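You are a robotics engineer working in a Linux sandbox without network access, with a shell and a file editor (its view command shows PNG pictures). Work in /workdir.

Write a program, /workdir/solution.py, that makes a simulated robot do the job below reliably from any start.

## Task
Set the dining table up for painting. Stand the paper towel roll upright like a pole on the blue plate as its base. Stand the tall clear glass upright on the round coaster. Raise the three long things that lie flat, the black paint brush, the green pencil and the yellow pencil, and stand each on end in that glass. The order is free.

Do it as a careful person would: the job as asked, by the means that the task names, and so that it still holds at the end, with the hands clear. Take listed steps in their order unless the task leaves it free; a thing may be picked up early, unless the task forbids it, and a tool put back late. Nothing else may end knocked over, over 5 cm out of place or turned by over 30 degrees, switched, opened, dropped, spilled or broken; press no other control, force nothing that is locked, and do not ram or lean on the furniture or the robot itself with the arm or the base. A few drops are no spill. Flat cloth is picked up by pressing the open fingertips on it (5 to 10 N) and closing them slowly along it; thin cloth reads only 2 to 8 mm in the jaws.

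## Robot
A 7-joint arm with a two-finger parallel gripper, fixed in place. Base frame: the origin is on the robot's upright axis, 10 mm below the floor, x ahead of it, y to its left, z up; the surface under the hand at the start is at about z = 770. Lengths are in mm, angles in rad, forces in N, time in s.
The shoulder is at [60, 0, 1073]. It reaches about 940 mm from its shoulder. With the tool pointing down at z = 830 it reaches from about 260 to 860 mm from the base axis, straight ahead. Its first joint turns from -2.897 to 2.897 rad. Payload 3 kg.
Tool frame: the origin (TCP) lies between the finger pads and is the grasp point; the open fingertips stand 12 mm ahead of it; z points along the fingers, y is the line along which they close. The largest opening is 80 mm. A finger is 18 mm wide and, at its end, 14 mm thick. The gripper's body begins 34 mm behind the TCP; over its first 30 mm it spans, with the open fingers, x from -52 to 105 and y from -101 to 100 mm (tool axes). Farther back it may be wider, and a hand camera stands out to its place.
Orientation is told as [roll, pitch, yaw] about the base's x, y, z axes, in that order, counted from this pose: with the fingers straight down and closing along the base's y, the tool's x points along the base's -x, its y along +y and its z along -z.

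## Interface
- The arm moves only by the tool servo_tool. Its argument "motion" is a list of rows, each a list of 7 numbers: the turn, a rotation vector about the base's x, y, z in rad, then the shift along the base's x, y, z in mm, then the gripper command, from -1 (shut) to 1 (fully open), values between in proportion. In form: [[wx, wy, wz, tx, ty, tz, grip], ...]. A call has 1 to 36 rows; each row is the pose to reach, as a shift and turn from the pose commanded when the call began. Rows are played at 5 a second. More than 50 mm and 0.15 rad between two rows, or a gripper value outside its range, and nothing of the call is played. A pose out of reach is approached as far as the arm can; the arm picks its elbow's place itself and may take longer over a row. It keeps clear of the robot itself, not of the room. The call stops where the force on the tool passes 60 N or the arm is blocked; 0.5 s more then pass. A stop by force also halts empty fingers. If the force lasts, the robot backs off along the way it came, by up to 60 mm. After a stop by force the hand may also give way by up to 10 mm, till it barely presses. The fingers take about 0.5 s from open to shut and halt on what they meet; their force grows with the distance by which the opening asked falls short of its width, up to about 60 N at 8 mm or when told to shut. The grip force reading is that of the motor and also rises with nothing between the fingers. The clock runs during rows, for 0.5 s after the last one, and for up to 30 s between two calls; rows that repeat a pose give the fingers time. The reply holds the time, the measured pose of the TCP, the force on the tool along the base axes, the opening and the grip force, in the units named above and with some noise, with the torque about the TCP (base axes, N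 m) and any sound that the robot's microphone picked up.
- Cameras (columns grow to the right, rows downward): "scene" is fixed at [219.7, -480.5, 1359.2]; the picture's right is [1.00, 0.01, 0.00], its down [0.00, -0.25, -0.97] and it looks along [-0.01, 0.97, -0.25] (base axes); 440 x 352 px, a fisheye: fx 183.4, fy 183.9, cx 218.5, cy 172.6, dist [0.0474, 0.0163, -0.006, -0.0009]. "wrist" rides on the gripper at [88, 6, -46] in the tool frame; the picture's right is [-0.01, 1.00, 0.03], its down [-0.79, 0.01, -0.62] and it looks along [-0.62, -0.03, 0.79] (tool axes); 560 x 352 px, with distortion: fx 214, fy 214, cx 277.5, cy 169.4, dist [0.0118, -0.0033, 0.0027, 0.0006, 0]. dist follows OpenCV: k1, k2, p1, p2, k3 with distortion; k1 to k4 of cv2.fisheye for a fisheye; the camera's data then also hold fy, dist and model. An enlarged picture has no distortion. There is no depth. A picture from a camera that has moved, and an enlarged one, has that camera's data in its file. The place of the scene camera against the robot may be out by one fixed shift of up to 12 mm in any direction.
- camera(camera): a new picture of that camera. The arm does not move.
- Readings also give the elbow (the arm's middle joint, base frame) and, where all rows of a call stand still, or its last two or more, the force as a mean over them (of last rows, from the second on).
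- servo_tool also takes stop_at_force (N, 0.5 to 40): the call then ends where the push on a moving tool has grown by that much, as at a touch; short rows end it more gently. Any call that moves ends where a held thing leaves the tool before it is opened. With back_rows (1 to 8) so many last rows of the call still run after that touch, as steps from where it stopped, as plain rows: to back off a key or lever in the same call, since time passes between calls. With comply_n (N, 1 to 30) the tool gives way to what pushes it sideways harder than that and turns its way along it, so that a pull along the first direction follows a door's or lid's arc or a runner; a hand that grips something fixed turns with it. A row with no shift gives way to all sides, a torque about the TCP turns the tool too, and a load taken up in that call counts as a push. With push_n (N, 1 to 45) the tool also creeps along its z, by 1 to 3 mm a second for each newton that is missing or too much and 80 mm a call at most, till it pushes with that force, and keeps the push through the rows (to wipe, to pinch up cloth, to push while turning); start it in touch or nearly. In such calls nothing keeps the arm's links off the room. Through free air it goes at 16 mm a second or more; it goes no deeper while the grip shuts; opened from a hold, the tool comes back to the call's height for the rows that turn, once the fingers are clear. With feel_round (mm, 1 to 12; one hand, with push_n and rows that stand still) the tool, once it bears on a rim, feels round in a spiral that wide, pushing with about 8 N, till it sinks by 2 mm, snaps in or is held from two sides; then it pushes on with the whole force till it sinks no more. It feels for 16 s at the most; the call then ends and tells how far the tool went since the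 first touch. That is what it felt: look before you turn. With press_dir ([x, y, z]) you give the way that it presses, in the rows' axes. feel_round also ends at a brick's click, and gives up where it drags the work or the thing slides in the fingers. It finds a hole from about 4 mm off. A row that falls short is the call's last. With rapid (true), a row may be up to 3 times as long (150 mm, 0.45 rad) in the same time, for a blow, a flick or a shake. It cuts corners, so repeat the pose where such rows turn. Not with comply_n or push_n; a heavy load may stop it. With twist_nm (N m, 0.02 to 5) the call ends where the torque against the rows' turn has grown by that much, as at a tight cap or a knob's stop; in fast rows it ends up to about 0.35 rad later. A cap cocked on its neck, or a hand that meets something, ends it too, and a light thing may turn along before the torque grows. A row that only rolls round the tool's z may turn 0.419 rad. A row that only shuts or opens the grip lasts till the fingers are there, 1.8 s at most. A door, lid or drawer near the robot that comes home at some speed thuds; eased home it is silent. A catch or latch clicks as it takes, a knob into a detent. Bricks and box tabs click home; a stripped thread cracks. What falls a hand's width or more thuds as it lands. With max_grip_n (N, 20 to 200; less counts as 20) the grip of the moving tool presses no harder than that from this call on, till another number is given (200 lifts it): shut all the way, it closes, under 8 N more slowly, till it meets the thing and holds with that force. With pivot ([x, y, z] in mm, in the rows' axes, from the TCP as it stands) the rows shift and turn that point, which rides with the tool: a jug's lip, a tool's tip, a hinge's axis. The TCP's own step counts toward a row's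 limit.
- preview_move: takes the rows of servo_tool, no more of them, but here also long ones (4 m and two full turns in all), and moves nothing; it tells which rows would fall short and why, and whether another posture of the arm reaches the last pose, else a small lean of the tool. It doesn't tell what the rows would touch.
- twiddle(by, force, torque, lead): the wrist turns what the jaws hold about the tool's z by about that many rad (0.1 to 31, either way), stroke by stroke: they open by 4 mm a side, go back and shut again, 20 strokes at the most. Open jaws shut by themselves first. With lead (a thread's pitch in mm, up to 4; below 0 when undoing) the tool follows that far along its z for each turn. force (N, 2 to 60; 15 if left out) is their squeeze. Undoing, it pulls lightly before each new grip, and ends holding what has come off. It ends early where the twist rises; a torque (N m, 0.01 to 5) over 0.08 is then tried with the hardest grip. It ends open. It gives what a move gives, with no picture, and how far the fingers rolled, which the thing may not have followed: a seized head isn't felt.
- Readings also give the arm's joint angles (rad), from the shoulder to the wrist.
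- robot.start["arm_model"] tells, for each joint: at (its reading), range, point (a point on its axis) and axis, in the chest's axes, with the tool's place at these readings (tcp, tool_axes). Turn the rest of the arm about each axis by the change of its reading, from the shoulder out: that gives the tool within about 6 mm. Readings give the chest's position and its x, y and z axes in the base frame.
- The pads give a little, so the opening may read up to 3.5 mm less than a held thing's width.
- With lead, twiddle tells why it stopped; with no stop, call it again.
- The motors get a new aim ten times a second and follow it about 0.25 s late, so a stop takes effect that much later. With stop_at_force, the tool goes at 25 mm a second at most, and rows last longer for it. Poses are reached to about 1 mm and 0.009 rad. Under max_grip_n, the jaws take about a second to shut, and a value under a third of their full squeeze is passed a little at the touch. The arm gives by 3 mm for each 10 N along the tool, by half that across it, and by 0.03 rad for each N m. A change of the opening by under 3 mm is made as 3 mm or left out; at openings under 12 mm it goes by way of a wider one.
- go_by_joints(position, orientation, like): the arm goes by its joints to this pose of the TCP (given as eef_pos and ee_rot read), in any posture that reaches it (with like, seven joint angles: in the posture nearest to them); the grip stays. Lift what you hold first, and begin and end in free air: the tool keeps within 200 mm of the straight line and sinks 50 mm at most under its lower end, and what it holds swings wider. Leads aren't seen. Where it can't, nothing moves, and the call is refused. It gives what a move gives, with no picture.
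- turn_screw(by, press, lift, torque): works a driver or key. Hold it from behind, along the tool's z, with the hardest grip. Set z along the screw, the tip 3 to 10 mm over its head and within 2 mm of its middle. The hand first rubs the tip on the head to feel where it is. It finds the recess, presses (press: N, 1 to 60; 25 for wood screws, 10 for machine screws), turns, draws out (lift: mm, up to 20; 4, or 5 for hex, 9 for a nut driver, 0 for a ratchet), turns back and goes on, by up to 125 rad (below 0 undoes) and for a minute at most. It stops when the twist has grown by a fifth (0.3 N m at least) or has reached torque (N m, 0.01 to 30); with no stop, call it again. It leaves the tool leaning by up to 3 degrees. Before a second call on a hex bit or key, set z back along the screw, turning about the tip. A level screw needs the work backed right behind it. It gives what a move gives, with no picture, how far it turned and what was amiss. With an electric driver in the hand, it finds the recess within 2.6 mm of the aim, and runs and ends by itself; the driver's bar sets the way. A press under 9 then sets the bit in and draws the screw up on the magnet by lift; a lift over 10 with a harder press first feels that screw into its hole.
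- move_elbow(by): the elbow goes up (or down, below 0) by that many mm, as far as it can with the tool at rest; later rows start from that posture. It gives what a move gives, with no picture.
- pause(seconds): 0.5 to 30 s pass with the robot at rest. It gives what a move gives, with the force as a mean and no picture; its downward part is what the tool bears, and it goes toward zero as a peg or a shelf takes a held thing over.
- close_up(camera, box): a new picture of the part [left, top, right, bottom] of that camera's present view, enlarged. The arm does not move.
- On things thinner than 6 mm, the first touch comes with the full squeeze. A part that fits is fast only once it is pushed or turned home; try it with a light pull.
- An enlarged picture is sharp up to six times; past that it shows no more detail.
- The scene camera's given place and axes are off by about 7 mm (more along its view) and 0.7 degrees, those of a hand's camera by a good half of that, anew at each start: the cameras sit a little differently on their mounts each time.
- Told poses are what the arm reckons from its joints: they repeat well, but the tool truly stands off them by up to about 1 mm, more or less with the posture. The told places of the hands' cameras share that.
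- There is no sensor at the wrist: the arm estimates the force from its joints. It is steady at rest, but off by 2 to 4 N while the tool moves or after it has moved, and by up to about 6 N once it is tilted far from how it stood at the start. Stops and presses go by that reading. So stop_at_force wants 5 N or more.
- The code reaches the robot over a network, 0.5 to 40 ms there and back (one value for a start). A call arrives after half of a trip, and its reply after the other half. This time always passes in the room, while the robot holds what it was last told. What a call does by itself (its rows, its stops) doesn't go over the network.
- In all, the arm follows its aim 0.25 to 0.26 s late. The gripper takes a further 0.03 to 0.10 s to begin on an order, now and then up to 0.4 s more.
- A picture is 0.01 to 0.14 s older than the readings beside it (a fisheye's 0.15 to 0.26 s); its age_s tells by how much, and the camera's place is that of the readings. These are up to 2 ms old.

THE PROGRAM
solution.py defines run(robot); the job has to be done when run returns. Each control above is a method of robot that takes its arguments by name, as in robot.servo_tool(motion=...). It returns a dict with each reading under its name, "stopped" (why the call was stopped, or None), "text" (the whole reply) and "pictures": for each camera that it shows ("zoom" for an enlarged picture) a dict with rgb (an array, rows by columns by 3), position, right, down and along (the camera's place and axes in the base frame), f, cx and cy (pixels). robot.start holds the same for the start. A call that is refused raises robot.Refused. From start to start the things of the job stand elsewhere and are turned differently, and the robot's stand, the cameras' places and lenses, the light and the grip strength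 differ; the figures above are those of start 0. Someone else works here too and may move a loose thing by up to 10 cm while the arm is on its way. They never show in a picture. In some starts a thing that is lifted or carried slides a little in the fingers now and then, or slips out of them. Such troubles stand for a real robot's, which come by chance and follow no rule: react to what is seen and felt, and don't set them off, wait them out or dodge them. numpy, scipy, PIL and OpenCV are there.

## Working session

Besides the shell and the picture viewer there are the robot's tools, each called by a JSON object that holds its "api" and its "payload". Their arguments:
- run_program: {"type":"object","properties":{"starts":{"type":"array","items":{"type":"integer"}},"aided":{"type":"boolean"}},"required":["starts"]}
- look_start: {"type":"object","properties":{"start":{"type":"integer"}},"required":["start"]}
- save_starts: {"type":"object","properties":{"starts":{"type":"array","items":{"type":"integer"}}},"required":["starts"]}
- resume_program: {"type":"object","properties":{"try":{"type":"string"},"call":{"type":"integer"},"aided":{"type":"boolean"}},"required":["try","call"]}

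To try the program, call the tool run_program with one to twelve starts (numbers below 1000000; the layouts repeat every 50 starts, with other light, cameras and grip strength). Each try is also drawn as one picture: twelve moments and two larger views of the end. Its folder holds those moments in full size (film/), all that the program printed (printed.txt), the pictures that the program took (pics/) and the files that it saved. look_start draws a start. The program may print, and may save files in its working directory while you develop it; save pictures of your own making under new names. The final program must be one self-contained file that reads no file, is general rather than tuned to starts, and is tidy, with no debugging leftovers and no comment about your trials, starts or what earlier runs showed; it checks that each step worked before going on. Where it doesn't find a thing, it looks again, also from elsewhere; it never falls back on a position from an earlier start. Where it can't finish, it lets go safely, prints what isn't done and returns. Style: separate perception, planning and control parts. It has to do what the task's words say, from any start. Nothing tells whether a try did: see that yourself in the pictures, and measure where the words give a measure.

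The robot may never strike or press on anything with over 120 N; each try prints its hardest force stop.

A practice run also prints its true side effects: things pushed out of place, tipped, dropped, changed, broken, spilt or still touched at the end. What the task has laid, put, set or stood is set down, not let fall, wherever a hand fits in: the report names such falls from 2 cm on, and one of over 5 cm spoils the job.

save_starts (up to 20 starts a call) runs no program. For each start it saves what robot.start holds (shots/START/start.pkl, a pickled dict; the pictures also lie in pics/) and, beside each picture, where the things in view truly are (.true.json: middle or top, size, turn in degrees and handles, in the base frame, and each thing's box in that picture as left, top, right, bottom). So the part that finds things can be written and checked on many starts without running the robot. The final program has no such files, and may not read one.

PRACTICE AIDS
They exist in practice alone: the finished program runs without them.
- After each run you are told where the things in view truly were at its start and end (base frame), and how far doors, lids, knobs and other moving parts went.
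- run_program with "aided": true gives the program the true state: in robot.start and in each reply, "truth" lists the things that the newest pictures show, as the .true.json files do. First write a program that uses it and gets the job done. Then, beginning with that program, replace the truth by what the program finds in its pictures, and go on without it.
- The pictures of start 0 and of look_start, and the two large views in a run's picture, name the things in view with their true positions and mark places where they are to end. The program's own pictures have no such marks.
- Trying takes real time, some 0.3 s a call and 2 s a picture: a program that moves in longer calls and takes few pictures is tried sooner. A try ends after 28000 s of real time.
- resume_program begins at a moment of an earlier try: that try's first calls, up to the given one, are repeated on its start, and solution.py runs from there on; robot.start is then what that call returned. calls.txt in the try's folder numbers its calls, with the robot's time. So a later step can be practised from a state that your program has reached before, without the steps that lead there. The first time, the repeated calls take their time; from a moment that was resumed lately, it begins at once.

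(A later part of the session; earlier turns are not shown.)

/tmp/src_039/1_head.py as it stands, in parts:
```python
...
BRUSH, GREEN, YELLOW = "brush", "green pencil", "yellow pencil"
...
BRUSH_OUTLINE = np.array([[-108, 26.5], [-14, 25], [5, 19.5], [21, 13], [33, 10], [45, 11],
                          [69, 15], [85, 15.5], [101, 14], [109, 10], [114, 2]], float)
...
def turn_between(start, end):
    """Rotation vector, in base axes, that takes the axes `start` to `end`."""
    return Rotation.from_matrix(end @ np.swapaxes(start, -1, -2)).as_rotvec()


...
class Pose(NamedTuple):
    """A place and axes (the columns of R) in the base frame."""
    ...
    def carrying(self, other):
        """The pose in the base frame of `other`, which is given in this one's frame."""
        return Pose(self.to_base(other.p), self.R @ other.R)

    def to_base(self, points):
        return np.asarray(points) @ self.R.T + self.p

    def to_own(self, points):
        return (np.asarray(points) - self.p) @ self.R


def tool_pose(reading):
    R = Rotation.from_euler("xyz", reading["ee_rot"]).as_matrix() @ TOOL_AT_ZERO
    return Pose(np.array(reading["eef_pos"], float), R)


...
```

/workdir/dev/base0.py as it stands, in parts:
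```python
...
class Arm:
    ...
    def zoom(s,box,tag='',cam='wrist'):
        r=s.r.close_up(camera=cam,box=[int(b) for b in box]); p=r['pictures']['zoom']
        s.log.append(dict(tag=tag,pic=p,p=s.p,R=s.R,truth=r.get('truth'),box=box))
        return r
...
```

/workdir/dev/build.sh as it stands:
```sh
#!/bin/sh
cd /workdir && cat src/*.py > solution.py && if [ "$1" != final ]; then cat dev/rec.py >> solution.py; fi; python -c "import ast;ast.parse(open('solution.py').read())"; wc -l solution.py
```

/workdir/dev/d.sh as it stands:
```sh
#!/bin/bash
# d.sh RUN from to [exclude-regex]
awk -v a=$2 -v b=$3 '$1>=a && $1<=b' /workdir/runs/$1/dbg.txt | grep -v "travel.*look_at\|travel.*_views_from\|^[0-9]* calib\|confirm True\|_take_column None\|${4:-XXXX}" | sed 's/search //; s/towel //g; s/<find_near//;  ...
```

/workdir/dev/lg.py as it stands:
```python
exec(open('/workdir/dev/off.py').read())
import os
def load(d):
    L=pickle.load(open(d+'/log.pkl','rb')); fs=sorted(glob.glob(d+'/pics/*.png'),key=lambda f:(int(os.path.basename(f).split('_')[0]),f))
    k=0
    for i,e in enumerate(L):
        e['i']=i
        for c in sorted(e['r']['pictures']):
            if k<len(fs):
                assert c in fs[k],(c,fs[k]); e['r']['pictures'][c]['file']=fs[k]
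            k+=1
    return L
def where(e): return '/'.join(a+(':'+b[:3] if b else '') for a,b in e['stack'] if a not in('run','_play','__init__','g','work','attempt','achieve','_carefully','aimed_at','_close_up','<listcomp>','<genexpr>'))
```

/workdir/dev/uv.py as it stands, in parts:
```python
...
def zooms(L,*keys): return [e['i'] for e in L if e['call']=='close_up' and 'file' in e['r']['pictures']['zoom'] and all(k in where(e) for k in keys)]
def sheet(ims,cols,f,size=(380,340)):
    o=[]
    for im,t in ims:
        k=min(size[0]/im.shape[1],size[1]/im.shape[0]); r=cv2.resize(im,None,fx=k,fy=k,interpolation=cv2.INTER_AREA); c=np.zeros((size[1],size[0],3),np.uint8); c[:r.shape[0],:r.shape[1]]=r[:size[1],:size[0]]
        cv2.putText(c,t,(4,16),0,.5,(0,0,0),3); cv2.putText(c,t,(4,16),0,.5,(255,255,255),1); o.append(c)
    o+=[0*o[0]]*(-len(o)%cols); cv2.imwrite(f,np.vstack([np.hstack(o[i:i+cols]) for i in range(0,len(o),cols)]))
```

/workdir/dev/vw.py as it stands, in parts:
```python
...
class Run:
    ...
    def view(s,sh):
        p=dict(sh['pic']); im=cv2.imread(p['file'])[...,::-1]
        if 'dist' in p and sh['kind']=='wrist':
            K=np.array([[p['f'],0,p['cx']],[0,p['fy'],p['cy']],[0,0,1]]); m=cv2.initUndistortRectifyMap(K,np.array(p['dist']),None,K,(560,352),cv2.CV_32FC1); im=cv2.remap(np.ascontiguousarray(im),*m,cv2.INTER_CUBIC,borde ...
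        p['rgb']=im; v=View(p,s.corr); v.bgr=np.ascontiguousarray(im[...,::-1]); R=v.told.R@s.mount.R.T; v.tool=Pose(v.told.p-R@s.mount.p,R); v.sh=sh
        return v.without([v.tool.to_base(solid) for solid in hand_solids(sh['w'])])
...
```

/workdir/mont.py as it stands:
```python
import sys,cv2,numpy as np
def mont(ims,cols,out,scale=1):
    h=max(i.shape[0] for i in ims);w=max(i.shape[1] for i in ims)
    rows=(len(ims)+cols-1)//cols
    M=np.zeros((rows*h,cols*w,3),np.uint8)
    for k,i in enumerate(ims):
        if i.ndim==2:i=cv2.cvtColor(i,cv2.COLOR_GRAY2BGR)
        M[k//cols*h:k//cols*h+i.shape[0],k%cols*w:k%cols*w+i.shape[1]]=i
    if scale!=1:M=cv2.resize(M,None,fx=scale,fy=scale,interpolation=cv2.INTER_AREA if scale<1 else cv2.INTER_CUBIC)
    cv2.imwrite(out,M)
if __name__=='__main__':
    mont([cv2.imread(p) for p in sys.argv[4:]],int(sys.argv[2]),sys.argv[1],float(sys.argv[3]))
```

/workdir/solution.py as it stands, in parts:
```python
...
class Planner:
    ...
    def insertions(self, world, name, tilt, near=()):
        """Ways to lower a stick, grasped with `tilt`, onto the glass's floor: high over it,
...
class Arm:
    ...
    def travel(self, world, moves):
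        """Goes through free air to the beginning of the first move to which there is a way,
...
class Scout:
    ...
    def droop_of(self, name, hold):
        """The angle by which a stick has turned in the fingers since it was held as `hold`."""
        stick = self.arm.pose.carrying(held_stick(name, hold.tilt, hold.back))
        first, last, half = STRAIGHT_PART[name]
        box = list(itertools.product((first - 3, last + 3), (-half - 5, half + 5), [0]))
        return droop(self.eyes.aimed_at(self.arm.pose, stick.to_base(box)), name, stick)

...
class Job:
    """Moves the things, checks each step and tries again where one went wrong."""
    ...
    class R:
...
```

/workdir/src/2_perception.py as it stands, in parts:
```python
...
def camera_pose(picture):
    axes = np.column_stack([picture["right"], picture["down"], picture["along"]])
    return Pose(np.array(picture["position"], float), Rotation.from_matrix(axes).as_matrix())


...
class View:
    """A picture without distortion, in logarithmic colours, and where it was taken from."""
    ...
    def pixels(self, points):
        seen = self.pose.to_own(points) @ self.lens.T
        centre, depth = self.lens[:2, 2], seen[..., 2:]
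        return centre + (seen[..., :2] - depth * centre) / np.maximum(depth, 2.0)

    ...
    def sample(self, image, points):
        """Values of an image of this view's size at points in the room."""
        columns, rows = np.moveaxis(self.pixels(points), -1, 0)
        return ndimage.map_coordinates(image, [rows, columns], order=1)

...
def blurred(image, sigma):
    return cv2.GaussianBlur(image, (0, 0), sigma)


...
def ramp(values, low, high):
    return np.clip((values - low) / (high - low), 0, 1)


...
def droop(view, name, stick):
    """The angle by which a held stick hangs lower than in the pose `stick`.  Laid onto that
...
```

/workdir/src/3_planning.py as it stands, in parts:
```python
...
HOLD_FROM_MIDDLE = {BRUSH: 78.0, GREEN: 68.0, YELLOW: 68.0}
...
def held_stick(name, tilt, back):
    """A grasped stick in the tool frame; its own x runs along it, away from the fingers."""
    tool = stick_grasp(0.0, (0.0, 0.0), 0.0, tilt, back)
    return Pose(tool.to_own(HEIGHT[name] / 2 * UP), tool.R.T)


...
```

{"api": "resume_program", "payload": {"try": "039_start507", "call": 134}}

```text
start 507: the program crashed; ended at 227 s after 20 calls; force stops 0; side effects: pot of pens pencil5 is still touched; picture: runs/040_start507/film.png
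truly, at the start (base frame, mm): paper towel roll middle [852.0, -158.0, 897.0], turned 103.0 degrees; waffle plate middle [606.0, -315.0, 770.0], turned 88.0 degrees; water glass middle [740.0, 209.0, 827.0], turned 46.0 degrees; coaster middle [515.0, 85.0, 761.0], turned 154.0 degrees; paint brush middle [430.0, -133.0, 765.0], turned 96.0 degrees; pencil middle [400.0, 158.0, 761.0], turned 106.0 degrees
truly, at the end (base frame, mm): paper towel roll middle [607.0, -315.0, 909.0], turned 87.0 degrees; waffle plate middle [607.0, -315.0, 770.0], turned 88.0 degrees; water glass middle [515.0, 85.0, 834.0], turned 43.0 degrees; coaster middle [515.0, 85.0, 761.0], turned 154.0 degrees; paint brush middle [463.0, -125.0, 765.0], turned 163.0 degrees; pencil middle [512.0, 87.0, 1056.0], turned -15.0 degrees
droop 0.172
droop 0.252
green pencil: it has turned in the fingers by 14 degrees
droop 0.349
green pencil: it has turned in the fingers by 20 degrees
droop -0.332
green pencil: it has turned in the fingers by -19 degrees
droop 0.251
green pencil: it has turned in the fingers by 14 degrees
droop -0.254
green pencil: it has turned in the fingers by -15 degrees
Traceback (most recent call last):
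  File "solution.py", line 2139, in run
    j._insert(name); print(j.scout.seen_in_glass([name]), j.world.standing)
    ~~~~~~~~~^^^^^^
  File "solution.py", line 2053, in _insert
    raise Trouble("it did not come down on the glass's floor")
<run_path>.Trouble: it did not come down on the glass's floor
```

```bash
cd /workdir && export OMP_NUM_THREADS=1 && cat > /tmp/z.py <<'E'
exec(open('/workdir/dev/uv.py').read())
fs=sorted(glob.glob('runs/%s/pics/*zoom.png'%sys.argv[1])); print([(f[-12:],cv2.imread(f).shape) for f in fs])
sheet([(cv2.imread(f),f[-12:]) for f in fs],6,'/tmp/s.png',(250,400))
E
python /tmp/z.py 040_start507
```

```text
[('159_zoom.png', (350, 560, 3)), ('164_zoom.png', (350, 560, 3)), ('168_zoom.png', (350, 560, 3)), ('170_zoom.png', (350, 560, 3)), ('174_zoom.png', (350, 560, 3)), ('177_zoom.png', (350, 560, 3)), ('180_zoom.png', (350, 560, 3))]
```

View /tmp/s.png

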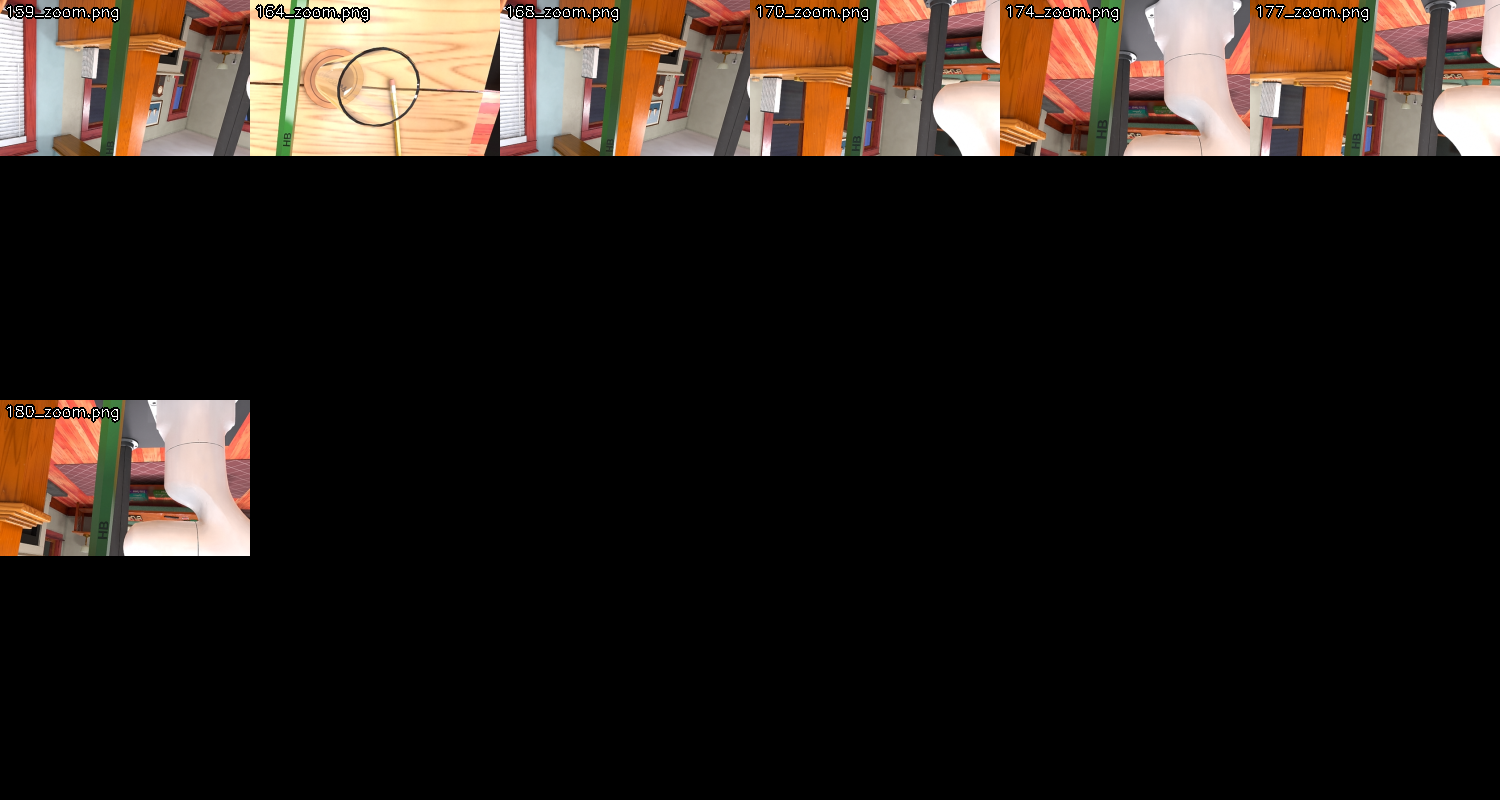

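```bash
cd /workdir && dev/build.sh && cat >> solution.py <<'E'
_ins=Job._insert
def _insert2(self,name):
    moves=self.planner.insertions(self.world,name,self.hold.tilt,[self.arm.joints]); seen=[]
    for m in moves:
        if m.heading not in seen and len(seen)<5:
            seen.append(m.heading)
            try: self.arm.travel(self.world,[m])
            except NoWay: continue
            self.scout.droop_of(name,self.hold)
    _ins(self,name)
Job._insert=_insert2
Job._has_turned=lambda self,name: self.scout.droop_of(name,self.hold)>9
Job.undone=lambda self:[]
E
```

```text
2165 solution.py
```

{"api": "run_program", "payload": {"starts": [499,507,510,511,512,513], "aided": true}}

```text
start 499: the program ran to its end; ended at 428 s after 267 calls; force stops 0; side effects: none; picture: runs/041_start499/film.png
truly, at the start (base frame, mm): paper towel roll middle [890.0, -18.0, 905.0], turned -22.0 degrees; waffle plate middle [820.0, -321.0, 778.0], turned 17.0 degrees; water glass middle [585.0, 353.0, 836.0], turned -25.0 degrees; coaster middle [461.0, 77.0, 769.0], turned -50.0 degrees; paint brush middle [486.0, -300.0, 774.0], turned -177.0 degrees; pencil middle [652.0, 242.0, 770.0], turned 84.0 degrees; pencil middle [602.0, 198.0, 770.0], turned -109.0 degrees
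truly, at the end (base frame, mm): paper towel roll middle [820.0, -321.0, 920.0], turned -24.0 degrees; waffle plate middle [820.0, -321.0, 778.0], turned 17.0 degrees; water glass middle [461.0, 78.0, 843.0], turned -24.0 degrees; coaster middle [461.0, 77.0, 769.0], turned -50.0 degrees; paint brush middle [464.0, 68.0, 890.0], turned -76.0 degrees; pencil middle [445.0, 76.0, 867.0], turned -62.0 degrees; pencil middle [444.0, 84.0, 864.0], turned 44.0 degrees
yellow pencil: the yellow pencil is no longer where it was
green pencil: the arm was stopped: stopped in row 4: the held thing left the tool; the commanded pose is now the measured one
REFUSED go_by_joints it found no way there; nothing moved
REFUSED go_by_joints it found no way there; nothing moved
The table is set up for painting.

start 507: the program ran to its end; ended at 428 s after 276 calls; force stops 0; side effects: none; picture: runs/041_start507/film.png
truly, at the start (base frame, mm): paper towel roll middle [852.0, -158.0, 897.0], turned 103.0 degrees; waffle plate middle [606.0, -315.0, 770.0], turned 88.0 degrees; water glass middle [740.0, 209.0, 827.0], turned 46.0 degrees; coaster middle [515.0, 85.0, 761.0], turned 154.0 degrees; paint brush middle [430.0, -133.0, 765.0], turned 96.0 degrees; pencil middle [400.0, 158.0, 761.0], turned 106.0 degrees
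truly, at the end (base frame, mm): paper towel roll middle [606.0, -319.0, 909.0], turned 87.0 degrees; waffle plate middle [606.0, -320.0, 770.0], turned 87.0 degrees; water glass middle [514.0, 85.0, 834.0], turned 46.0 degrees; coaster middle [515.0, 85.0, 761.0], turned 154.0 degrees; paint brush middle [512.0, 89.0, 883.0], turned 39.0 degrees; pencil middle [492.0, 92.0, 858.0], turned 53.0 degrees; pencil middle [523.0, 81.0, 854.0], turned -57.0 degrees
yellow pencil: the fingers stand 0 mm apart
The table is set up for painting.

start 510: the program ran to its end; ended at 465 s after 314 calls; force stops 0; side effects: none; picture: runs/041_start510/film.png
truly, at the start (base frame, mm): paper towel roll middle [863.0, -55.0, 907.0], turned -80.0 degrees; waffle plate middle [621.0, -251.0, 781.0], turned -86.0 degrees; water glass middle [851.0, 242.0, 838.0], turned 60.0 degrees; coaster middle [548.0, -44.0, 771.0], turned -155.0 degrees; paint brush middle [356.0, -118.0, 776.0], turned 91.0 degrees; pencil middle [644.0, 460.0, 772.0], turned 122.0 degrees; pencil middle [404.0, 277.0, 772.0], turned 119.0 degrees
truly, at the end (base frame, mm): paper towel roll middle [621.0, -250.0, 921.0], turned -120.0 degrees; waffle plate middle [621.0, -250.0, 781.0], turned -86.0 degrees; water glass middle [549.0, -44.0, 845.0], turned 0.0 degrees; coaster middle [548.0, -44.0, 771.0], turned -155.0 degrees; paint brush middle [548.0, -46.0, 894.0], turned -164.0 degrees; pencil middle [526.0, -50.0, 870.0], turned -155.0 degrees; pencil middle [570.0, -39.0, 870.0], turned 18.0 degrees
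REFUSED go_by_joints it found no way there; nothing moved
REFUSED go_by_joints it found no way there; nothing moved
REFUSED go_by_joints it found no way there; nothing moved
REFUSED go_by_joints it found no way there; nothing moved
REFUSED go_by_joints it found no way there; nothing moved
REFUSED go_by_joints it found no way there; nothing moved
The table is set up for painting.

start 511: the program ran to its end; ended at 426 s after 285 calls; force stops 0; side effects: none; picture: runs/041_start511/film.png
truly, at the start (base frame, mm): paper towel roll middle [836.0, -69.0, 892.0], turned -103.0 degrees; waffle plate middle [688.0, -324.0, 765.0], turned -37.0 degrees; water glass middle [860.0, 206.0, 822.0], turned 69.0 degrees; coaster middle [597.0, 164.0, 756.0], turned -91.0 degrees; paint brush middle [377.0, -91.0, 761.0], turned -51.0 degrees; pencil middle [563.0, 342.0, 756.0], turned 3.0 degrees; pencil middle [406.0, 196.0, 756.0], turned 34.0 degrees
truly, at the end (base frame, mm): paper towel roll middle [687.0, -326.0, 905.0], turned -101.0 degrees; waffle plate middle [687.0, -325.0, 765.0], turned -38.0 degrees; water glass middle [596.0, 169.0, 829.0], turned 36.0 degrees; coaster middle [597.0, 164.0, 756.0], turned -91.0 degrees; paint brush middle [594.0, 170.0, 878.0], turned -31.0 degrees; pencil middle [605.0, 161.0, 849.0], turned 89.0 degrees; pencil middle [619.0, 160.0, 854.0], turned 171.0 degrees
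green pencil: the arm was stopped: the held thing left the tool; the commanded pose is now the measured one
REFUSED go_by_joints it found no way there; nothing moved
REFUSED go_by_joints it found no way there; nothing moved
REFUSED go_by_joints it found no way there; nothing moved
REFUSED go_by_joints it found no way there; nothing moved
The table is set up for painting.

start 512: the program ran to its end; ended at 393 s after 246 calls; force stops 0; side effects: none; picture: runs/041_start512/film.png
truly, at the start (base frame, mm): paper towel roll middle [643.0, -658.0, 907.0], turned -118.0 degrees; waffle plate middle [327.0, -644.0, 780.0], turned 1.0 degrees; water glass middle [657.0, -345.0, 838.0], turned 153.0 degrees; coaster middle [403.0, -404.0, 771.0], turned 20.0 degrees; paint brush middle [81.0, -423.0, 776.0], turned -120.0 degrees; pencil middle [689.0, -172.0, 772.0], turned 11.0 degrees; pencil middle [499.0, -83.0, 772.0], turned -75.0 degrees
truly, at the end (base frame, mm): paper towel roll middle [326.0, -647.0, 920.0], turned -119.0 degrees; waffle plate middle [325.0, -647.0, 780.0], turned 1.0 degrees; water glass middle [403.0, -404.0, 845.0], turned 153.0 degrees; coaster middle [403.0, -404.0, 771.0], turned 20.0 degrees; paint brush middle [396.0, -405.0, 894.0], turned -3.0 degrees; pencil middle [409.0, -387.0, 867.0], turned 119.0 degrees; pencil middle [412.0, -396.0, 865.0], turned 90.0 degrees
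The table is set up for painting.

start 513: the program ran to its end; ended at 464 s after 292 calls; force stops 0; side effects: none; picture: runs/041_start513/film.png
truly, at the start (base frame, mm): paper towel roll middle [929.0, -19.0, 901.0], turned -135.0 degrees; waffle plate middle [694.0, -210.0, 774.0], turned -56.0 degrees; water glass middle [718.0, 540.0, 832.0], turned -17.0 degrees; coaster middle [776.0, 314.0, 765.0], turned 79.0 degrees; paint brush middle [649.0, 74.0, 770.0], turned -153.0 degrees; pencil middle [581.0, 360.0, 766.0], turned -50.0 degrees; pencil middle [482.0, 263.0, 766.0], turned -175.0 degrees
truly, at the end (base frame, mm): paper towel roll middle [694.0, -211.0, 915.0], turned -138.0 degrees; waffle plate middle [694.0, -210.0, 774.0], turned -56.0 degrees; water glass middle [777.0, 313.0, 839.0], turned -17.0 degrees; coaster middle [776.0, 314.0, 765.0], turned 79.0 degrees; paint brush middle [773.0, 306.0, 888.0], turned 60.0 degrees; pencil middle [777.0, 338.0, 863.0], turned -95.0 degrees; pencil middle [796.0, 327.0, 863.0], turned -150.0 degrees
REFUSED go_by_joints it found no way there; nothing moved
REFUSED go_by_joints it found no way there; nothing moved
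REFUSED go_by_joints it found no way there; nothing moved
REFUSED go_by_joints it found no way there; nothing moved
brush: it did not come down on the glass's floor
REFUSED go_by_joints it found no way there; nothing moved
REFUSED go_by_joints it found no way there; nothing moved
The table is set up for painting.
```

```bash
cd /workdir && export OMP_NUM_THREADS=1 OPENBLAS_NUM_THREADS=1 && cat > /tmp/dd.py <<'E'
exec(open('/workdir/dev/uv.py').read())
import json
D=[]
for d in sorted(glob.glob('runs/041_*')):
    L=load(d)
    for i in zooms(L,'droop_of'):
        e=L[i]; name=[b for a,b in e['stack'] if a=='droop_of'][0]
        r=next(x['r'] for x in L[i::-1] if x['call']!='close_up'); tool=tool_pose(r)
        tr=[t for t in e['r'].get('truth',[]) if ('brush' in t['name'] if name==BRUSH else 'pencil' in t['name']) and np.linalg.norm(t['centre']-tool.p)<110]
        true=None
        if tr:
            c=tool.to_own(tr[0]['centre']); n=held_stick(name,e['world']['tilt'],HOLD_FROM_MIDDLE[name]).p
            true=np.arctan2(c[2],c[0])-np.arctan2(n[2],n[0])
        D.append(dict(id='%s:%d'%(d[-3:],i),name=name,pic=dict(e['r']['pictures']['zoom']),corr=e['world']['corr'],tool=tuple(tool),tilt=e['world']['tilt'],true=true,tt=tr and tr[0]['tilt']))
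pickle.dump(D,open('dev/droop.pkl','wb')); print(len(D))
o=[]
for x in D:
    p=dict(x['pic']); p['rgb']=cv2.imread(p['file'])[...,::-1]; v=View(p,Pose(*x['corr']))
    m=droop(v,x['name'],Pose(*x['tool']).carrying(held_stick(x['name'],x['tilt'],HOLD_FROM_MIDDLE[x['name']])))
    o.append('%s%s %s/%.0f'%(x['id'],x['name'][0],'-' if x['true'] is None else '%.0f'%(100*x['true']),100*m))
print('; '.join(o))
sheet([(cv2.imread(x['pic']['file']),x['id']) for x in D[::4]],6,'/tmp/s.png',(256,160))
E
python /tmp/dd.py; dev/d.sh 041_start513 235 292 droop
```

```text
113
499:149g 0/30; 499:151g 1/2; 499:153g 1/7; 499:155g 2/7; 499:157g 2/4; 499:162g 4/13; 499:189y 1/30; 499:192y 0/38; 499:195y 1/13; 499:198y -1/27; 499:201y -4/-31; 499:208y -4/34; 499:234b 9/8; 499:237b 9/6; 499:239b 8/6; 499:242b 5/-2; 499:245b 5/8; 499:251b 10/6; 507:137g -1/6; 507:139g -1/-2; 507:141g 0/5; 507:143g -0/-2; 507:145g 0/-3; 507:151g 0/6; 507:196y -0/2; 507:199y -0/28; 507:202y 1/8; 507:205y 1/-8; 507:208y -0/29; 507:214y 2/10; 507:242b 6/0; 507:245b 5/-7; 507:249b 5/-1; 507:252b 4/7; 507:255b 5/-4; 507:261b 12/4; 510:181g -1/38; 510:183g -1/2; 510:185g -1/19; 510:187g -1/31; 510:189g -1/-2; 510:194g -1/43; 510:223y -2/2; 510:226y -2/39; 510:230y -2/29; 510:233y -3/10; 510:236y -3/2; 510:242y -1/0; 510:272b -0/4; 510:276b -1/-22; 510:283b -1/2; 510:287b -1/7; 510:294b -1/-2; 511:154g 8/5; 511:156g 8/7; 511:158g 8/8; 511:160g 7/8; 511:162g 8/2; 511:166g 15/8; 511:172g 11/8; 511:204y 2/7; 511:207y 4/-5; 511:210y 4/-3; 511:213y 3/19; 511:216y 2/3; 511:222y 0/5; 511:247b 0/-10; 511:250b 0/-4; 511:253b 0/2; 511:256b -0/-6; 511:261b -0/24; 511:268b -0/-12; 512:134g -0/4; 512:136g 0/0; 512:138g 0/0; 512:140g -1/1; 512:144g -0/4; 512:174y 0/2; 512:177y -1/0; 512:180y -0/10; 512:183y -0/-9; 512:186y 0/19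; 512:193y -0/-2; 512:218b 1/0; 512:221b 0/2; 512:224b 1/2; 512:227b 1/-3; 512:229b 0/2; 512:234b 0/2; 513:124g -0/2; 513:126g -1/6; 513:128g -0/51; 513:130g 1/-2; 513:132g -1/2; 513:138g -0/4; 513:164y 0/12; 513:167y 1/51; 513:170y 1/51; 513:173y 1/-4; 513:176y 0/2; 513:183y 1/12; 513:207b 20/7; 513:210b 23/13; 513:213b 22/4; 513:216b 19/9; 513:219b 25/20; 513:225b 22/18; 513:256b -0/2; 513:259b 0/0; 513:262b 0/2; 513:265b -1/0; 513:268b 1/2; 513:274b 0/6
241 brush 0.78 (587.3 107.0 h192);243 brush 0.86 (586.9 107.3 h192);245 travel <_approach Move(c1.7 h192 t0.50);249 touch <_fingers_to_table 0.49;251 grip <_take_stick 49.40;255 travel <_insert2 Move(c1.3 h240 t0.50);258 travel <_insert2 Move(c1.3 h225 t0.50);261 travel <_insert2 Move(c1.3 h255 t0.50);264 travel <_insert2 Move(c1.5 h270 t0.50);267 travel <_insert2 Move(c1.7 h210 t0.50);269 PRINT REFUSED go_by_joints<f it found no way there; nothing moved;271 glass 0.84 (776.0 314.2);271 PRINT REFUSED go_by_joints<f it found no way there; nothing moved;273 travel <_insert Move(c1.3 h240 t0.50);276 touch <_insert 2.43;286 IN yellow 0.34 [[22,0,9],[27,19,180]];286 IN green 0.18 [[22,0,9],[-1,37,175]];286 IN brush 0.64 [[4,-7,9],[-17,-4,228]];286 PRINT The table is set up for painting.<run The table is set up for painting.;
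```

View /tmp/s.png

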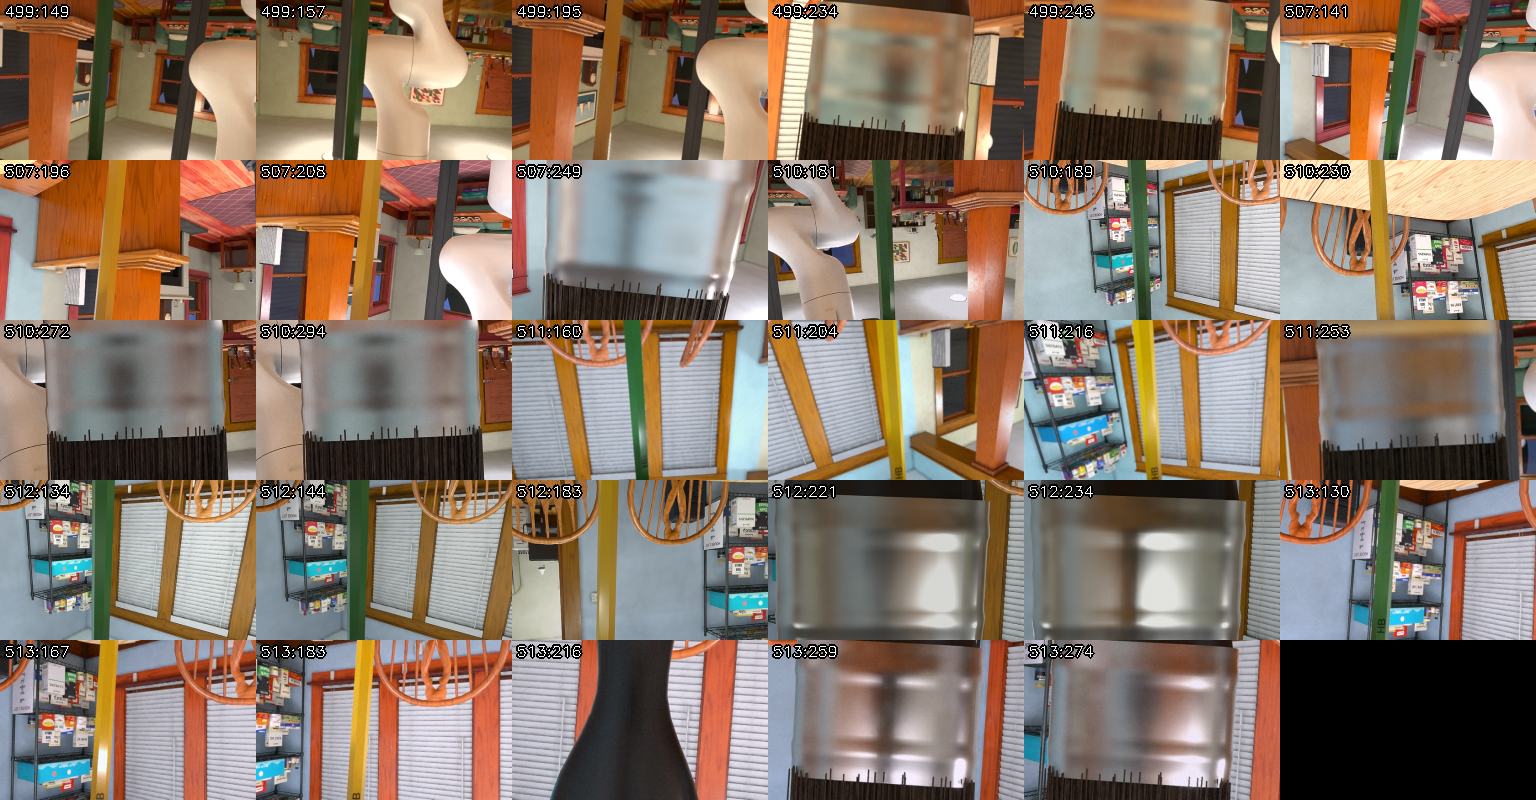

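```bash
cd /workdir && export OMP_NUM_THREADS=1 OPENBLAS_NUM_THREADS=1 && cat > dev/droop.py <<'E'
PART={BRUSH:(-66,-16),GREEN:(-46,14),YELLOW:(-46,14)}
def droop2(view, tool, name, tilt0, G0=0.05, SL=0.5, W=3.6, full=False):
    along = np.linspace(*PART[name], 40)
    half = np.interp(along,*BRUSH_OUTLINE.T) if name==BRUSH else np.full(40,W)
    z = 7.0 if name==BRUSH else 1.0
    c=blurred(view.colour,1.0)
    gx=np.linalg.norm(cv2.Sobel(c,-1,1,0),axis=-1)/8; gy=np.linalg.norm(cv2.Sobel(c,-1,0,1),axis=-1)/8
    edge=(gx-blurred(gx,3))/(G0*0.4+blurred(np.hypot(gx,gy),3))
    offs=np.linspace(-SL,SL,11)*(2 if name==BRUSH else 1)
    S=[]; T=np.arange(-0.15,0.6,0.015); K=np.arange(-0.02,0.0201,0.0025)
    for th in T:
        st=tool.carrying(held_stick(name,tilt0+th,HOLD_FROM_MIDDLE[name]))
        y=np.array([-1,1])[:,None,None,None]*(half+offs[:,None])+K[:,None,None]*(along-along.mean())
        P=np.stack(np.broadcast_arrays(along,y,z),-1)
        s=view.sample(edge,st.to_base(P)).mean(-1)   # side, skew, off
        b=s.max(-1); t=b.sum(0)+b.min(0); k=np.argmax(t)
        S.append((t[k],th,K[k],*offs[s[:,k].argmax(-1)]))
    return S if full else max(S)
E
cat > /tmp/dd2.py <<'E'
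exec(open('/workdir/dev/uv.py').read()); exec(open('dev/droop.py').read())
D=pickle.load(open('dev/droop.pkl','rb')); last=None
for x in D:
    p=dict(x['pic']); p['rgb']=cv2.imread(p['file'])[...,::-1]; v=View(p,Pose(*x['corr']))
    s,m,k,a,b=droop2(v,Pose(*x['tool']),x['name'],x['tilt'],SL=1.0)
    key=x['id'][:3]+x['name'][0]
    if key!=last: print('\n',key,x['tilt'],end=': '); last=key
    print('%.0f/%.0f (s%.1f k%.0f %.1f %.1f)'%(100*x['true'],100*m,s,k*1000,a,b),end=' ')
L=load('runs/041_start511'); print([t for t in L[166]['r']['truth'] if 'pencil' in t['name']])
E
python /tmp/dd2.py
```

```text
 499g 0.3: 0/6 (s1.8 k7 0.0 0.2) 1/1 (s2.5 k2 0.2 -1.0) 1/9 (s2.1 k10 0.2 -0.8) 2/7 (s3.0 k10 0.2 -0.6) 2/4 (s2.5 k5 0.4 -1.0) 4/4 (s2.8 k7 0.0 -0.6) 
 499y 0.5: 1/-6 (s1.7 k-5 0.8 -1.0) 0/-3 (s2.1 k-5 0.6 -0.8) 1/-0 (s1.8 k2 0.6 -0.6) -1/3 (s2.3 k2 0.4 -0.2) -4/-0 (s1.9 k-0 0.6 -0.6) -4/1 (s1.6 k-0 0.6 -0.4) 
 499b 0.5: 9/7 (s1.1 k15 -0.4 -2.0) 9/6 (s1.2 k10 -0.4 -2.0) 8/-2 (s1.4 k-3 -0.8 0.8) 5/1 (s1.0 k5 1.6 -2.0) 5/3 (s1.4 k-8 -0.4 -1.2) 10/6 (s1.5 k-0 -0.4 -2.0) 
 507g 0.3: -1/6 (s2.1 k-13 0.2 -0.8) -1/-0 (s3.3 k-8 0.0 -0.8) 0/-2 (s2.8 k-3 -0.4 -0.4) -0/1 (s3.4 k-5 0.2 -0.8) 0/3 (s3.2 k-5 0.2 -0.8) 0/4 (s2.1 k-10 0.2 -0.8) 
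 507y 0.7: -0/-3 (s3.2 k-3 0.4 -0.4) -0/-5 (s2.6 k-0 0.2 -1.0) 1/-6 (s2.5 k-0 0.2 -1.0) 1/-6 (s2.3 k2 0.4 -0.8) -0/-5 (s2.5 k2 0.4 -0.8) 2/-0 (s2.9 k-3 0.4 -0.8) 
 507b 0.3: 6/3 (s0.8 k2 -0.8 -2.0) 5/-0 (s1.1 k12 -1.2 0.4) 5/7 (s0.8 k2 0.8 -1.2) 4/-0 (s1.1 k2 -1.6 -2.0) 5/4 (s1.0 k15 0.0 2.0) 12/9 (s1.0 k-8 -1.2 -1.2) 
 510g 0.3: -1/-0 (s3.2 k2 0.4 -0.2) -1/1 (s3.8 k2 0.8 -0.6) -1/-0 (s2.7 k5 0.2 0.0) -1/6 (s3.0 k2 0.4 0.0) -1/-0 (s2.1 k5 0.0 0.0) -1/1 (s3.3 k7 0.4 -0.2) 
 510y 0.7: -2/6 (s2.7 k7 0.2 0.2) -2/-3 (s2.0 k7 -0.2 0.2) -2/3 (s2.7 k7 0.2 0.0) -3/1 (s3.0 k7 0.2 0.0) -3/6 (s2.9 k5 0.2 0.0) -1/-0 (s2.4 k5 0.2 0.0) 
 510b 0.5: -0/1 (s1.4 k-10 -0.4 -2.0) -1/-3 (s1.3 k5 -0.8 0.0) -1/3 (s1.4 k-10 0.0 -2.0) -1/6 (s1.4 k-10 0.4 -2.0) -1/-8 (s0.9 k17 -1.2 0.8) 
 511g 0.3: 8/6 (s2.5 k2 -0.6 -0.2) 8/18 (s2.7 k7 -0.8 0.4) 8/6 (s1.7 k-3 -1.0 0.0) 7/19 (s2.1 k7 -0.8 0.4) 8/7 (s2.3 k2 -0.6 -0.2) 15/9 (s2.7 k-0 -0.6 -0.4) 11/15 (s2.8 k2 -0.6 0.0) 
 511y 0.3: 2/6 (s1.8 k10 -0.4 0.8) 4/16 (s1.9 k7 -0.2 -1.0) 4/19 (s2.1 k12 -0.8 -1.0) 3/-2 (s1.6 k-5 -0.2 0.0) 2/7 (s1.5 k5 -0.4 0.6) 0/6 (s1.7 k7 -0.4 0.8) 
 511b 0.7: 0/-6 (s0.9 k-8 -0.8 -1.6) 0/-5 (s1.0 k7 -0.8 -1.6) 0/-5 (s1.3 k-5 -0.8 -1.2) -0/-6 (s0.8 k17 -1.6 -1.2) -0/-6 (s0.8 k15 -1.2 -1.2) -0/-9 (s0.8 k15 -1.6 -1.6) 
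 512g 0.3: -0/4 (s2.6 k-0 0.4 -1.0) 0/1 (s3.2 k-3 0.0 -0.8) 0/6 (s3.3 k2 0.4 -1.0) -1/3 (s3.5 k-0 -0.2 0.4) -0/3 (s2.7 k2 0.0 -0.8) 
 512y 0.5: 0/3 (s2.4 k7 -0.4 -0.4) -1/1 (s2.8 k7 -0.2 -0.6) -0/9 (s2.0 k5 -0.2 -0.4) -0/-0 (s2.3 k5 0.0 0.0) 0/1 (s1.9 k7 -0.2 -0.6) -0/-5 (s2.3 k5 -0.4 -0.8) 
 512b 0.5: 1/-3 (s1.0 k7 -1.6 -1.2) 0/-5 (s0.9 k2 2.0 -1.6) 1/-6 (s0.8 k10 -2.0 -2.0) 1/-2 (s0.8 k2 -1.6 -0.8) 0/-5 (s1.0 k-0 -2.0 -1.2) 0/-3 (s1.0 k5 -1.2 -1.6) 
 513g 0.5: -0/1 (s2.7 k-5 0.8 -0.6) -1/4 (s2.7 k-5 -0.8 -0.4) -0/1 (s2.2 k-3 -0.6 -0.6) 1/-5 (s1.9 k-10 -0.8 1.0) -1/6 (s1.7 k-0 -0.6 -0.6) -0/1 (s2.7 k-0 0.6 -0.4) 
 513y 0.5: 0/4 (s2.4 k5 -1.0 -0.2) 1/-5 (s1.7 k-0 0.6 -0.6) 1/52 (s1.6 k17 0.2 -1.0) 1/6 (s1.9 k5 -1.0 0.0) 0/-15 (s2.1 k-5 -1.0 -0.8) 1/9 (s2.4 k5 -1.0 0.0) 
 513b 0.5: 20/-0 (s0.7 k-3 1.2 0.4) 23/6 (s0.9 k-18 -1.6 -2.0) 22/18 (s0.3 k20 1.2 -2.0) 19/1 (s0.7 k-13 1.6 1.6) 25/-8 (s0.2 k17 -1.6 0.4) 22/-0 (s0.6 k2 0.4 -0.4) -0/3 (s0.8 k15 -0.8 0.8) 0/-3 (s1.3 k2 0.4 -1.6) 0/1 (s0.7 k12 -1.2 -1.2) -1/-5 (s1.4 k-0 0.4 -2.0) 1/-5 (s1.2 k12 -1.6 -2.0) 0/-0 (s0.7 k-0 -1.2 0.4) [{'name': 'pencil', 'centre': [581.0, 191.0, 1058.0], 'size': [172.0, 8.0, 8.0], 'yaw': 123.0, 'tilt': 92, 'foot_top_z': [972.0, 1144.0]}, {'name': 'pencil', 'centre': [406.0, 196.0, 756.0], 'size': [172.0, 8.0, 8.0], 'yaw': 34.0, 'tilt': 0, 'foot_top_z': [752.0, 760.0]}]
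```

```bash
cd /workdir && export OMP_NUM_THREADS=1 OPENBLAS_NUM_THREADS=1 && python - <<'E'
exec(open('/workdir/dev/uv.py').read())
L=load('runs/041_start511'); print(L[166]['r'].keys()); 
for i in (154,166,172): print(L[i-1]['r']['eef_pos'],L[i]['r'].get('eef_pos'),L[i-1]['r']['ee_rot'],L[i]['r'].get('ee_rot'))
st=L[0]['r']; tool=tool_pose(st); cam=camera_pose(st['pictures']['wrist']); print(tool.to_own(cam.p))
for i in zooms(L,'droop_of')[:9]:
    t=tool_pose(L[i-1]['r']); c=camera_pose(L[i]['r']['pictures']['zoom']); print(np.round(t.to_own(c.p),1), np.round(turn_between(tool.R.T@cam.R,t.R.T@c.R),3))
E
```

```text
dict_keys(['stopped', '1.56 times; it has an f, cx and cy of its own', 'truth', 'pictures'])
[589.4, 178.1, 1126.7] None [0.007, -1.185, 2.091] None
[588.8, 177.9, 1126.7] None [0.002, -1.19, 2.094] None
[593.0, 179.6, 1126.8] None [-0.009, -1.19, 1.84] None
[ 82.9   4.8 -45.5]
[ 82.9   4.8 -45.7] [ 0.     0.004 -0.001]
[ 82.7   4.6 -45.7] [-0.002  0.003 -0.002]
[ 83.    4.6 -45.3] [-0.     0.003 -0.   ]
[ 83.2   4.6 -45.4] [-0.002  0.002 -0.002]
[ 83.1   4.7 -45.3] [-0.001  0.003 -0.002]
[ 82.7   4.8 -45.4] [-0.001  0.004 -0.001]
[ 82.7   4.8 -45.5] [-0.001  0.003 -0.001]
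[ 82.7   4.6 -45.6] [-0.001  0.003 -0.001]
[ 82.7   4.6 -45.2] [-0.001  0.003 -0.   ]
```

```bash
cd /workdir && export OMP_NUM_THREADS=1 OPENBLAS_NUM_THREADS=1 && cat > dev/droop.py <<'E'
PART={BRUSH:(-66,-16),GREEN:(-46,14),YELLOW:(-46,14)}
T=np.arange(-0.1,0.45,0.01); K=np.arange(-0.012,0.0121,0.0015)
def table(view, tool, name, tilt0, mode, SL=1.2):
    along = np.linspace(*PART[name], 60)
    half = np.interp(along,*BRUSH_OUTLINE.T)-0.8 if name==BRUSH else np.full(60,3.5)
    z = 7.0 if name==BRUSH else 1.0
    c=blurred(view.colour,1.0)
    if mode=='chroma': c=c-0.8*c.mean(-1,keepdims=True)
    gx=np.linalg.norm(cv2.Sobel(c,-1,1,0),axis=-1)/8; gy=np.linalg.norm(cv2.Sobel(c,-1,0,1),axis=-1)/8
    edge=(gx-blurred(gx,3))/(0.01+blurred(np.hypot(gx,gy),3))
    offs=np.linspace(-SL,SL,41)*(2 if name==BRUSH else 1)
    y=np.array([-1,1])[:,None,None,None]*(half+offs[:,None])+K[:,None,None]*(along-along.mean())
    P=np.stack(np.broadcast_arrays(along,y,z),-1); S=[]
    if mode=='paint':
        st=tool.carrying(held_stick(name,tilt0,HOLD_FROM_MIDDLE[name]))
        core=np.stack(np.broadcast_arrays(along,np.linspace(-1.2,2.0,7)[:,None],z),-1)
        cc=c-0.65*c.mean(-1,keepdims=True)
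        ref=np.median(cv2.remap(cc,np.float32(view.pixels(st.to_base(core))),None,1).reshape(-1,3),0)
        m=ramp(np.linalg.norm(cc-ref,axis=-1),0.5,0.12); gx=cv2.Sobel(np.float32(m),-1,1,0)/8
    for th in T:
        st=tool.carrying(held_stick(name,tilt0+th,HOLD_FROM_MIDDLE[name]))
        px=np.float32(view.pixels(st.to_base(P.reshape(-1,60,3))))
        if mode=='paint': S.append(cv2.remap(gx,px,None,1).mean(-1).reshape(2,len(K),-1)*np.array([1,-1])[:,None,None])
        else: S.append(cv2.remap(edge,px,None,1).mean(-1).reshape(2,len(K),-1))
    return np.array(S)
def pick(S):
    b=S.max(-1); t=b.sum(1)+b.min(1); return T[t.max(1).argmax()]
E
cat > /tmp/dd2.py <<'E'
exec(open('/workdir/dev/uv.py').read()); exec(open('dev/droop.py').read())
D=pickle.load(open('dev/droop.pkl','rb')); G={}; M={}
for x in D:
    s=x['id'][:3]
    if s not in M:
        st=pickle.load(open('runs/041_start%s/log.pkl'%s,'rb'))[0]['r']; tool=tool_pose(st); cam=camera_pose(st['pictures']['wrist']); M[s]=Pose(cam.to_own(tool.p),cam.R.T@tool.R)
    p=dict(x['pic']); p['rgb']=cv2.imread(p['file'])[...,::-1]; v=View(p,Pose(*x['corr']))
    G.setdefault(s+x['name'][0],[]).append((x['true'],[table(v,v.told.carrying(M[s]),x['name'],x['tilt'],m) for m in ('all','chroma','paint')]))
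f=lambda a:' '.join('%3.0f'%(100*v) for v in a)
for k,g in G.items():
    print(k,'%3.0f'%(100*np.median([t for t,_ in g])),*[' | '+f(pick(S[m]) for _,S in g[:6]) for m in range(3)],' || ',f(pick(a[1][1]+b[1][1]) for a,b in zip(g[:5],g[1:])))
E
python /tmp/dd2.py
```

```text
499g   1  |   1   3   5   6   5   2  |   2  -2   8   4   5  -1  | -10  -4  14  34   3  11  ||    1   7   5   6  -3
499y  -1  |  -5  -8  -5   4  -4  -5  |  -5  -7  -7   2  -4 -10  |  25  44  -5   2   4  44  ||   -7  -7  -5   1  -5
499b   9  |   2   4  -2  -1   2   7  |   2   1  -1  -2   2   9  |  11  -8  -2   7  -4   7  ||    2  -2   5  -2   1
507g  -0  |  -0   1  -4  -1  -1  -0  |  -3   4  -2  -1  -0  -2  |  31   5  -1  -7  -3   5  ||   -2  -1  -1  -1  -2
507y   0  |  -3  -2  -6  -8  -3   1  |  -2 -10  -8  -9   1  -9  |   7  -0  -7  19   5  44  ||   -2 -10  -9  -8   1
507b   5  |  -5  -1   3  -0  -0  14  |   2  -1   3  -0  -0  14  |   1   2   1  -0   6   8  ||   -1  -1   3   2  -4
510g  -1  |   1  -1  -2   2   1   1  |   4  -1  -2   2   1   2  |  10 -10  37  -5  44  -6  ||    3  -1  -1   1   1
510y  -2  |   1  32  -0  -0   3   2  |   1  33  -0  -0   3  -0  |  -9  44  -9  20  -0  43  ||    1   3  -0  -0   3
510b  -1  |   2  -3   2   4   1  |   2  -3  -1   4   1  |   3   5   5   9  -4  ||    2   2   4   3
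511g   8  |   5   6   5  17   5   6  |   2  12   5  20   6   9  |  44  41  10 -10 -10   8  ||    5   5   8  11   6
511y   2  |   5  13  12   1   5   5  |   5  12  12  -3   5   5  |  27  17   4  17   1  39  ||   12  12  13   1   4
511b  -0  |  -4  -7  -3  -9  -5  -8  |  -4  -8  -3  -6  -4  -8  |   7  -2   4  -7  -5   6  ||   -4  -4  -2  -8  -8
512g  -0  |   1  -0   2   1  -3  |   1  -0   5   1  -3  |  29 -10  37  15  25  ||    1  -0  -1  -4
512y  -0  |  -0  -2  11   3  -1  -1  |  -2  -2   5   3  -0   2  |  -9  13   2  -9  16 -10  ||   -2  -0   6  -0  -0
512b   0  |  -4  -5  -3  -4  -4  -3  |  -5  -5  -3  -4  -1  -4  |   1  -1  -5   4  -1  -1  ||   -5  -3  -3  -4  -4
513g  -0  |  10  -0   2   1   1   1  |   7   3  11  -3  -4   2  |  27  36 -10  25  26  25  ||    7   3   2   1   1
513y   1  |  -5  -6  44  -5   4   2  |  -5  10  -0   4   9  -2  |  -4  35  21  -3  19  28  ||    6   6   5   8   5
513b  10  |  -0   2   6  -2  -7  -1  |  -3  -5   6  -0  -2  -1  |  -2  -0  11 -10  -6   3  ||   -2  -0  -6  -4  -1
```

```bash
cd /workdir && export OMP_NUM_THREADS=1; grep -H "touch.*_insert" runs/03[1789]_*/dbg.txt | awk '{v=$NF; if (v=="None"||v>17||v<-4.5) print $1,v}' | sed 's/runs\///; s/\/dbg.txt//' | tr '\n' ';'; echo; for x in $(grep -H "touch.*_insert" runs/03[178]_*/dbg.txt | awk '{v=$NF; if (v>100||v<-6) print $1}' | sed 's/runs\///; s/\/dbg.txt//'); do r=${x%:*}; i=${x#*:}; echo "== $x"; dev/d.sh $r $((i-12)) $((i+28)); done
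```

```text
031_start470:190 20.99;031_start470:197 19.48;031_start475:136 120.44;031_start475:142 120.24;037_start479:502 -7.15;037_start483:167 -7.44;037_start486:175 -5.03;038_start492:161 -4.67;039_start499:171 None;039_start507:310 -7.20;
== 031_start475:136
125 touch <_fingers_to_table 0.66;127 grip <_take_stick 6.30;131 glass 0.91 (525.1 43.4);133 travel <_insert Move(c1.2 h315 t0.50);136 touch <_insert 120.44;139 travel <_insert Move(c1.3 h345 t0.50);142 touch <_insert 120.24;145 travel <_insert Move(c1.4 h255 t0.50);147 touch <_insert 2.24;157 IN green 0.56 [[-17,14,9],[-30,10,180]];157 IN yellow 0.52 [[11,19,9],[-9,-29,173]];159 brush 0.77 (339.6 -132.4 h88);162 travel <_approach Move(c4.8 h88 t0.70);164 touch <_fingers_to_table 0.83;
== 031_start475:142
131 glass 0.91 (525.1 43.4);133 travel <_insert Move(c1.2 h315 t0.50);136 touch <_insert 120.44;139 travel <_insert Move(c1.3 h345 t0.50);142 touch <_insert 120.24;145 travel <_insert Move(c1.4 h255 t0.50);147 touch <_insert 2.24;157 IN green 0.56 [[-17,14,9],[-30,10,180]];157 IN yellow 0.52 [[11,19,9],[-9,-29,173]];159 brush 0.77 (339.6 -132.4 h88);162 travel <_approach Move(c4.8 h88 t0.70);164 touch <_fingers_to_table 0.83;166 grip <_take_stick 50.00;170 glass 0.89 (525.9 45.7);
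== 037_start479:502
490 travel <_approach Move(c1.8 h237 t0.50);492 touch <_fingers_to_table 0.47;494 grip <_take_stick 6.50;497 glass 0.92 (460.7 -386.0);500 travel <_insert Move(c1.3 h225 t0.50);502 touch <_insert -7.15;503 PRINT yellow: it did not come down on the glass's floor;505 PRINT REFUSED go_by_joints<f it found no way there; nothing moved;508 travel <_lay_stick Move(c1.6 h-23 t0.50);509 touch <_lay_stick 0.37;517 yellow 0.80 (606.8 -230.8 h158);519 travel <_approach Move(c1.9 h158 t0.30);521 touch <_fingers_to_table 0.60;523 grip <_take_stick 6.30;526 glass 0.94 (460.7 -385.8);528 travel <_insert Move(c1.4 h195 t0.30);530 touch <_insert 1.50;
== 037_start483:167
156 touch <_fingers_to_table 0.66;158 grip <_take_stick 6.10;163 glass 0.93 (447.9 -506.5);165 travel <_insert Move(c1.4 h150 t0.70);167 touch <_insert -7.44;168 PRINT yellow: it did not come down on the glass's floor;170 PRINT REFUSED go_by_joints<f it found no way there; nothing moved;172 travel <_lay_stick Move(c1.5 h-34 t0.70);173 touch <_lay_stick 0.56;181 yellow 0.77 (693.5 -434.2 h146);183 travel <_approach Move(c2.2 h326 t0.50);185 touch <_fingers_to_table 0.49;187 grip <_take_stick 6.70;191 glass 0.91 (448.0 -506.6);193 travel <_insert Move(c1.5 h150 t0.50);195 touch <_insert -2.63;
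```

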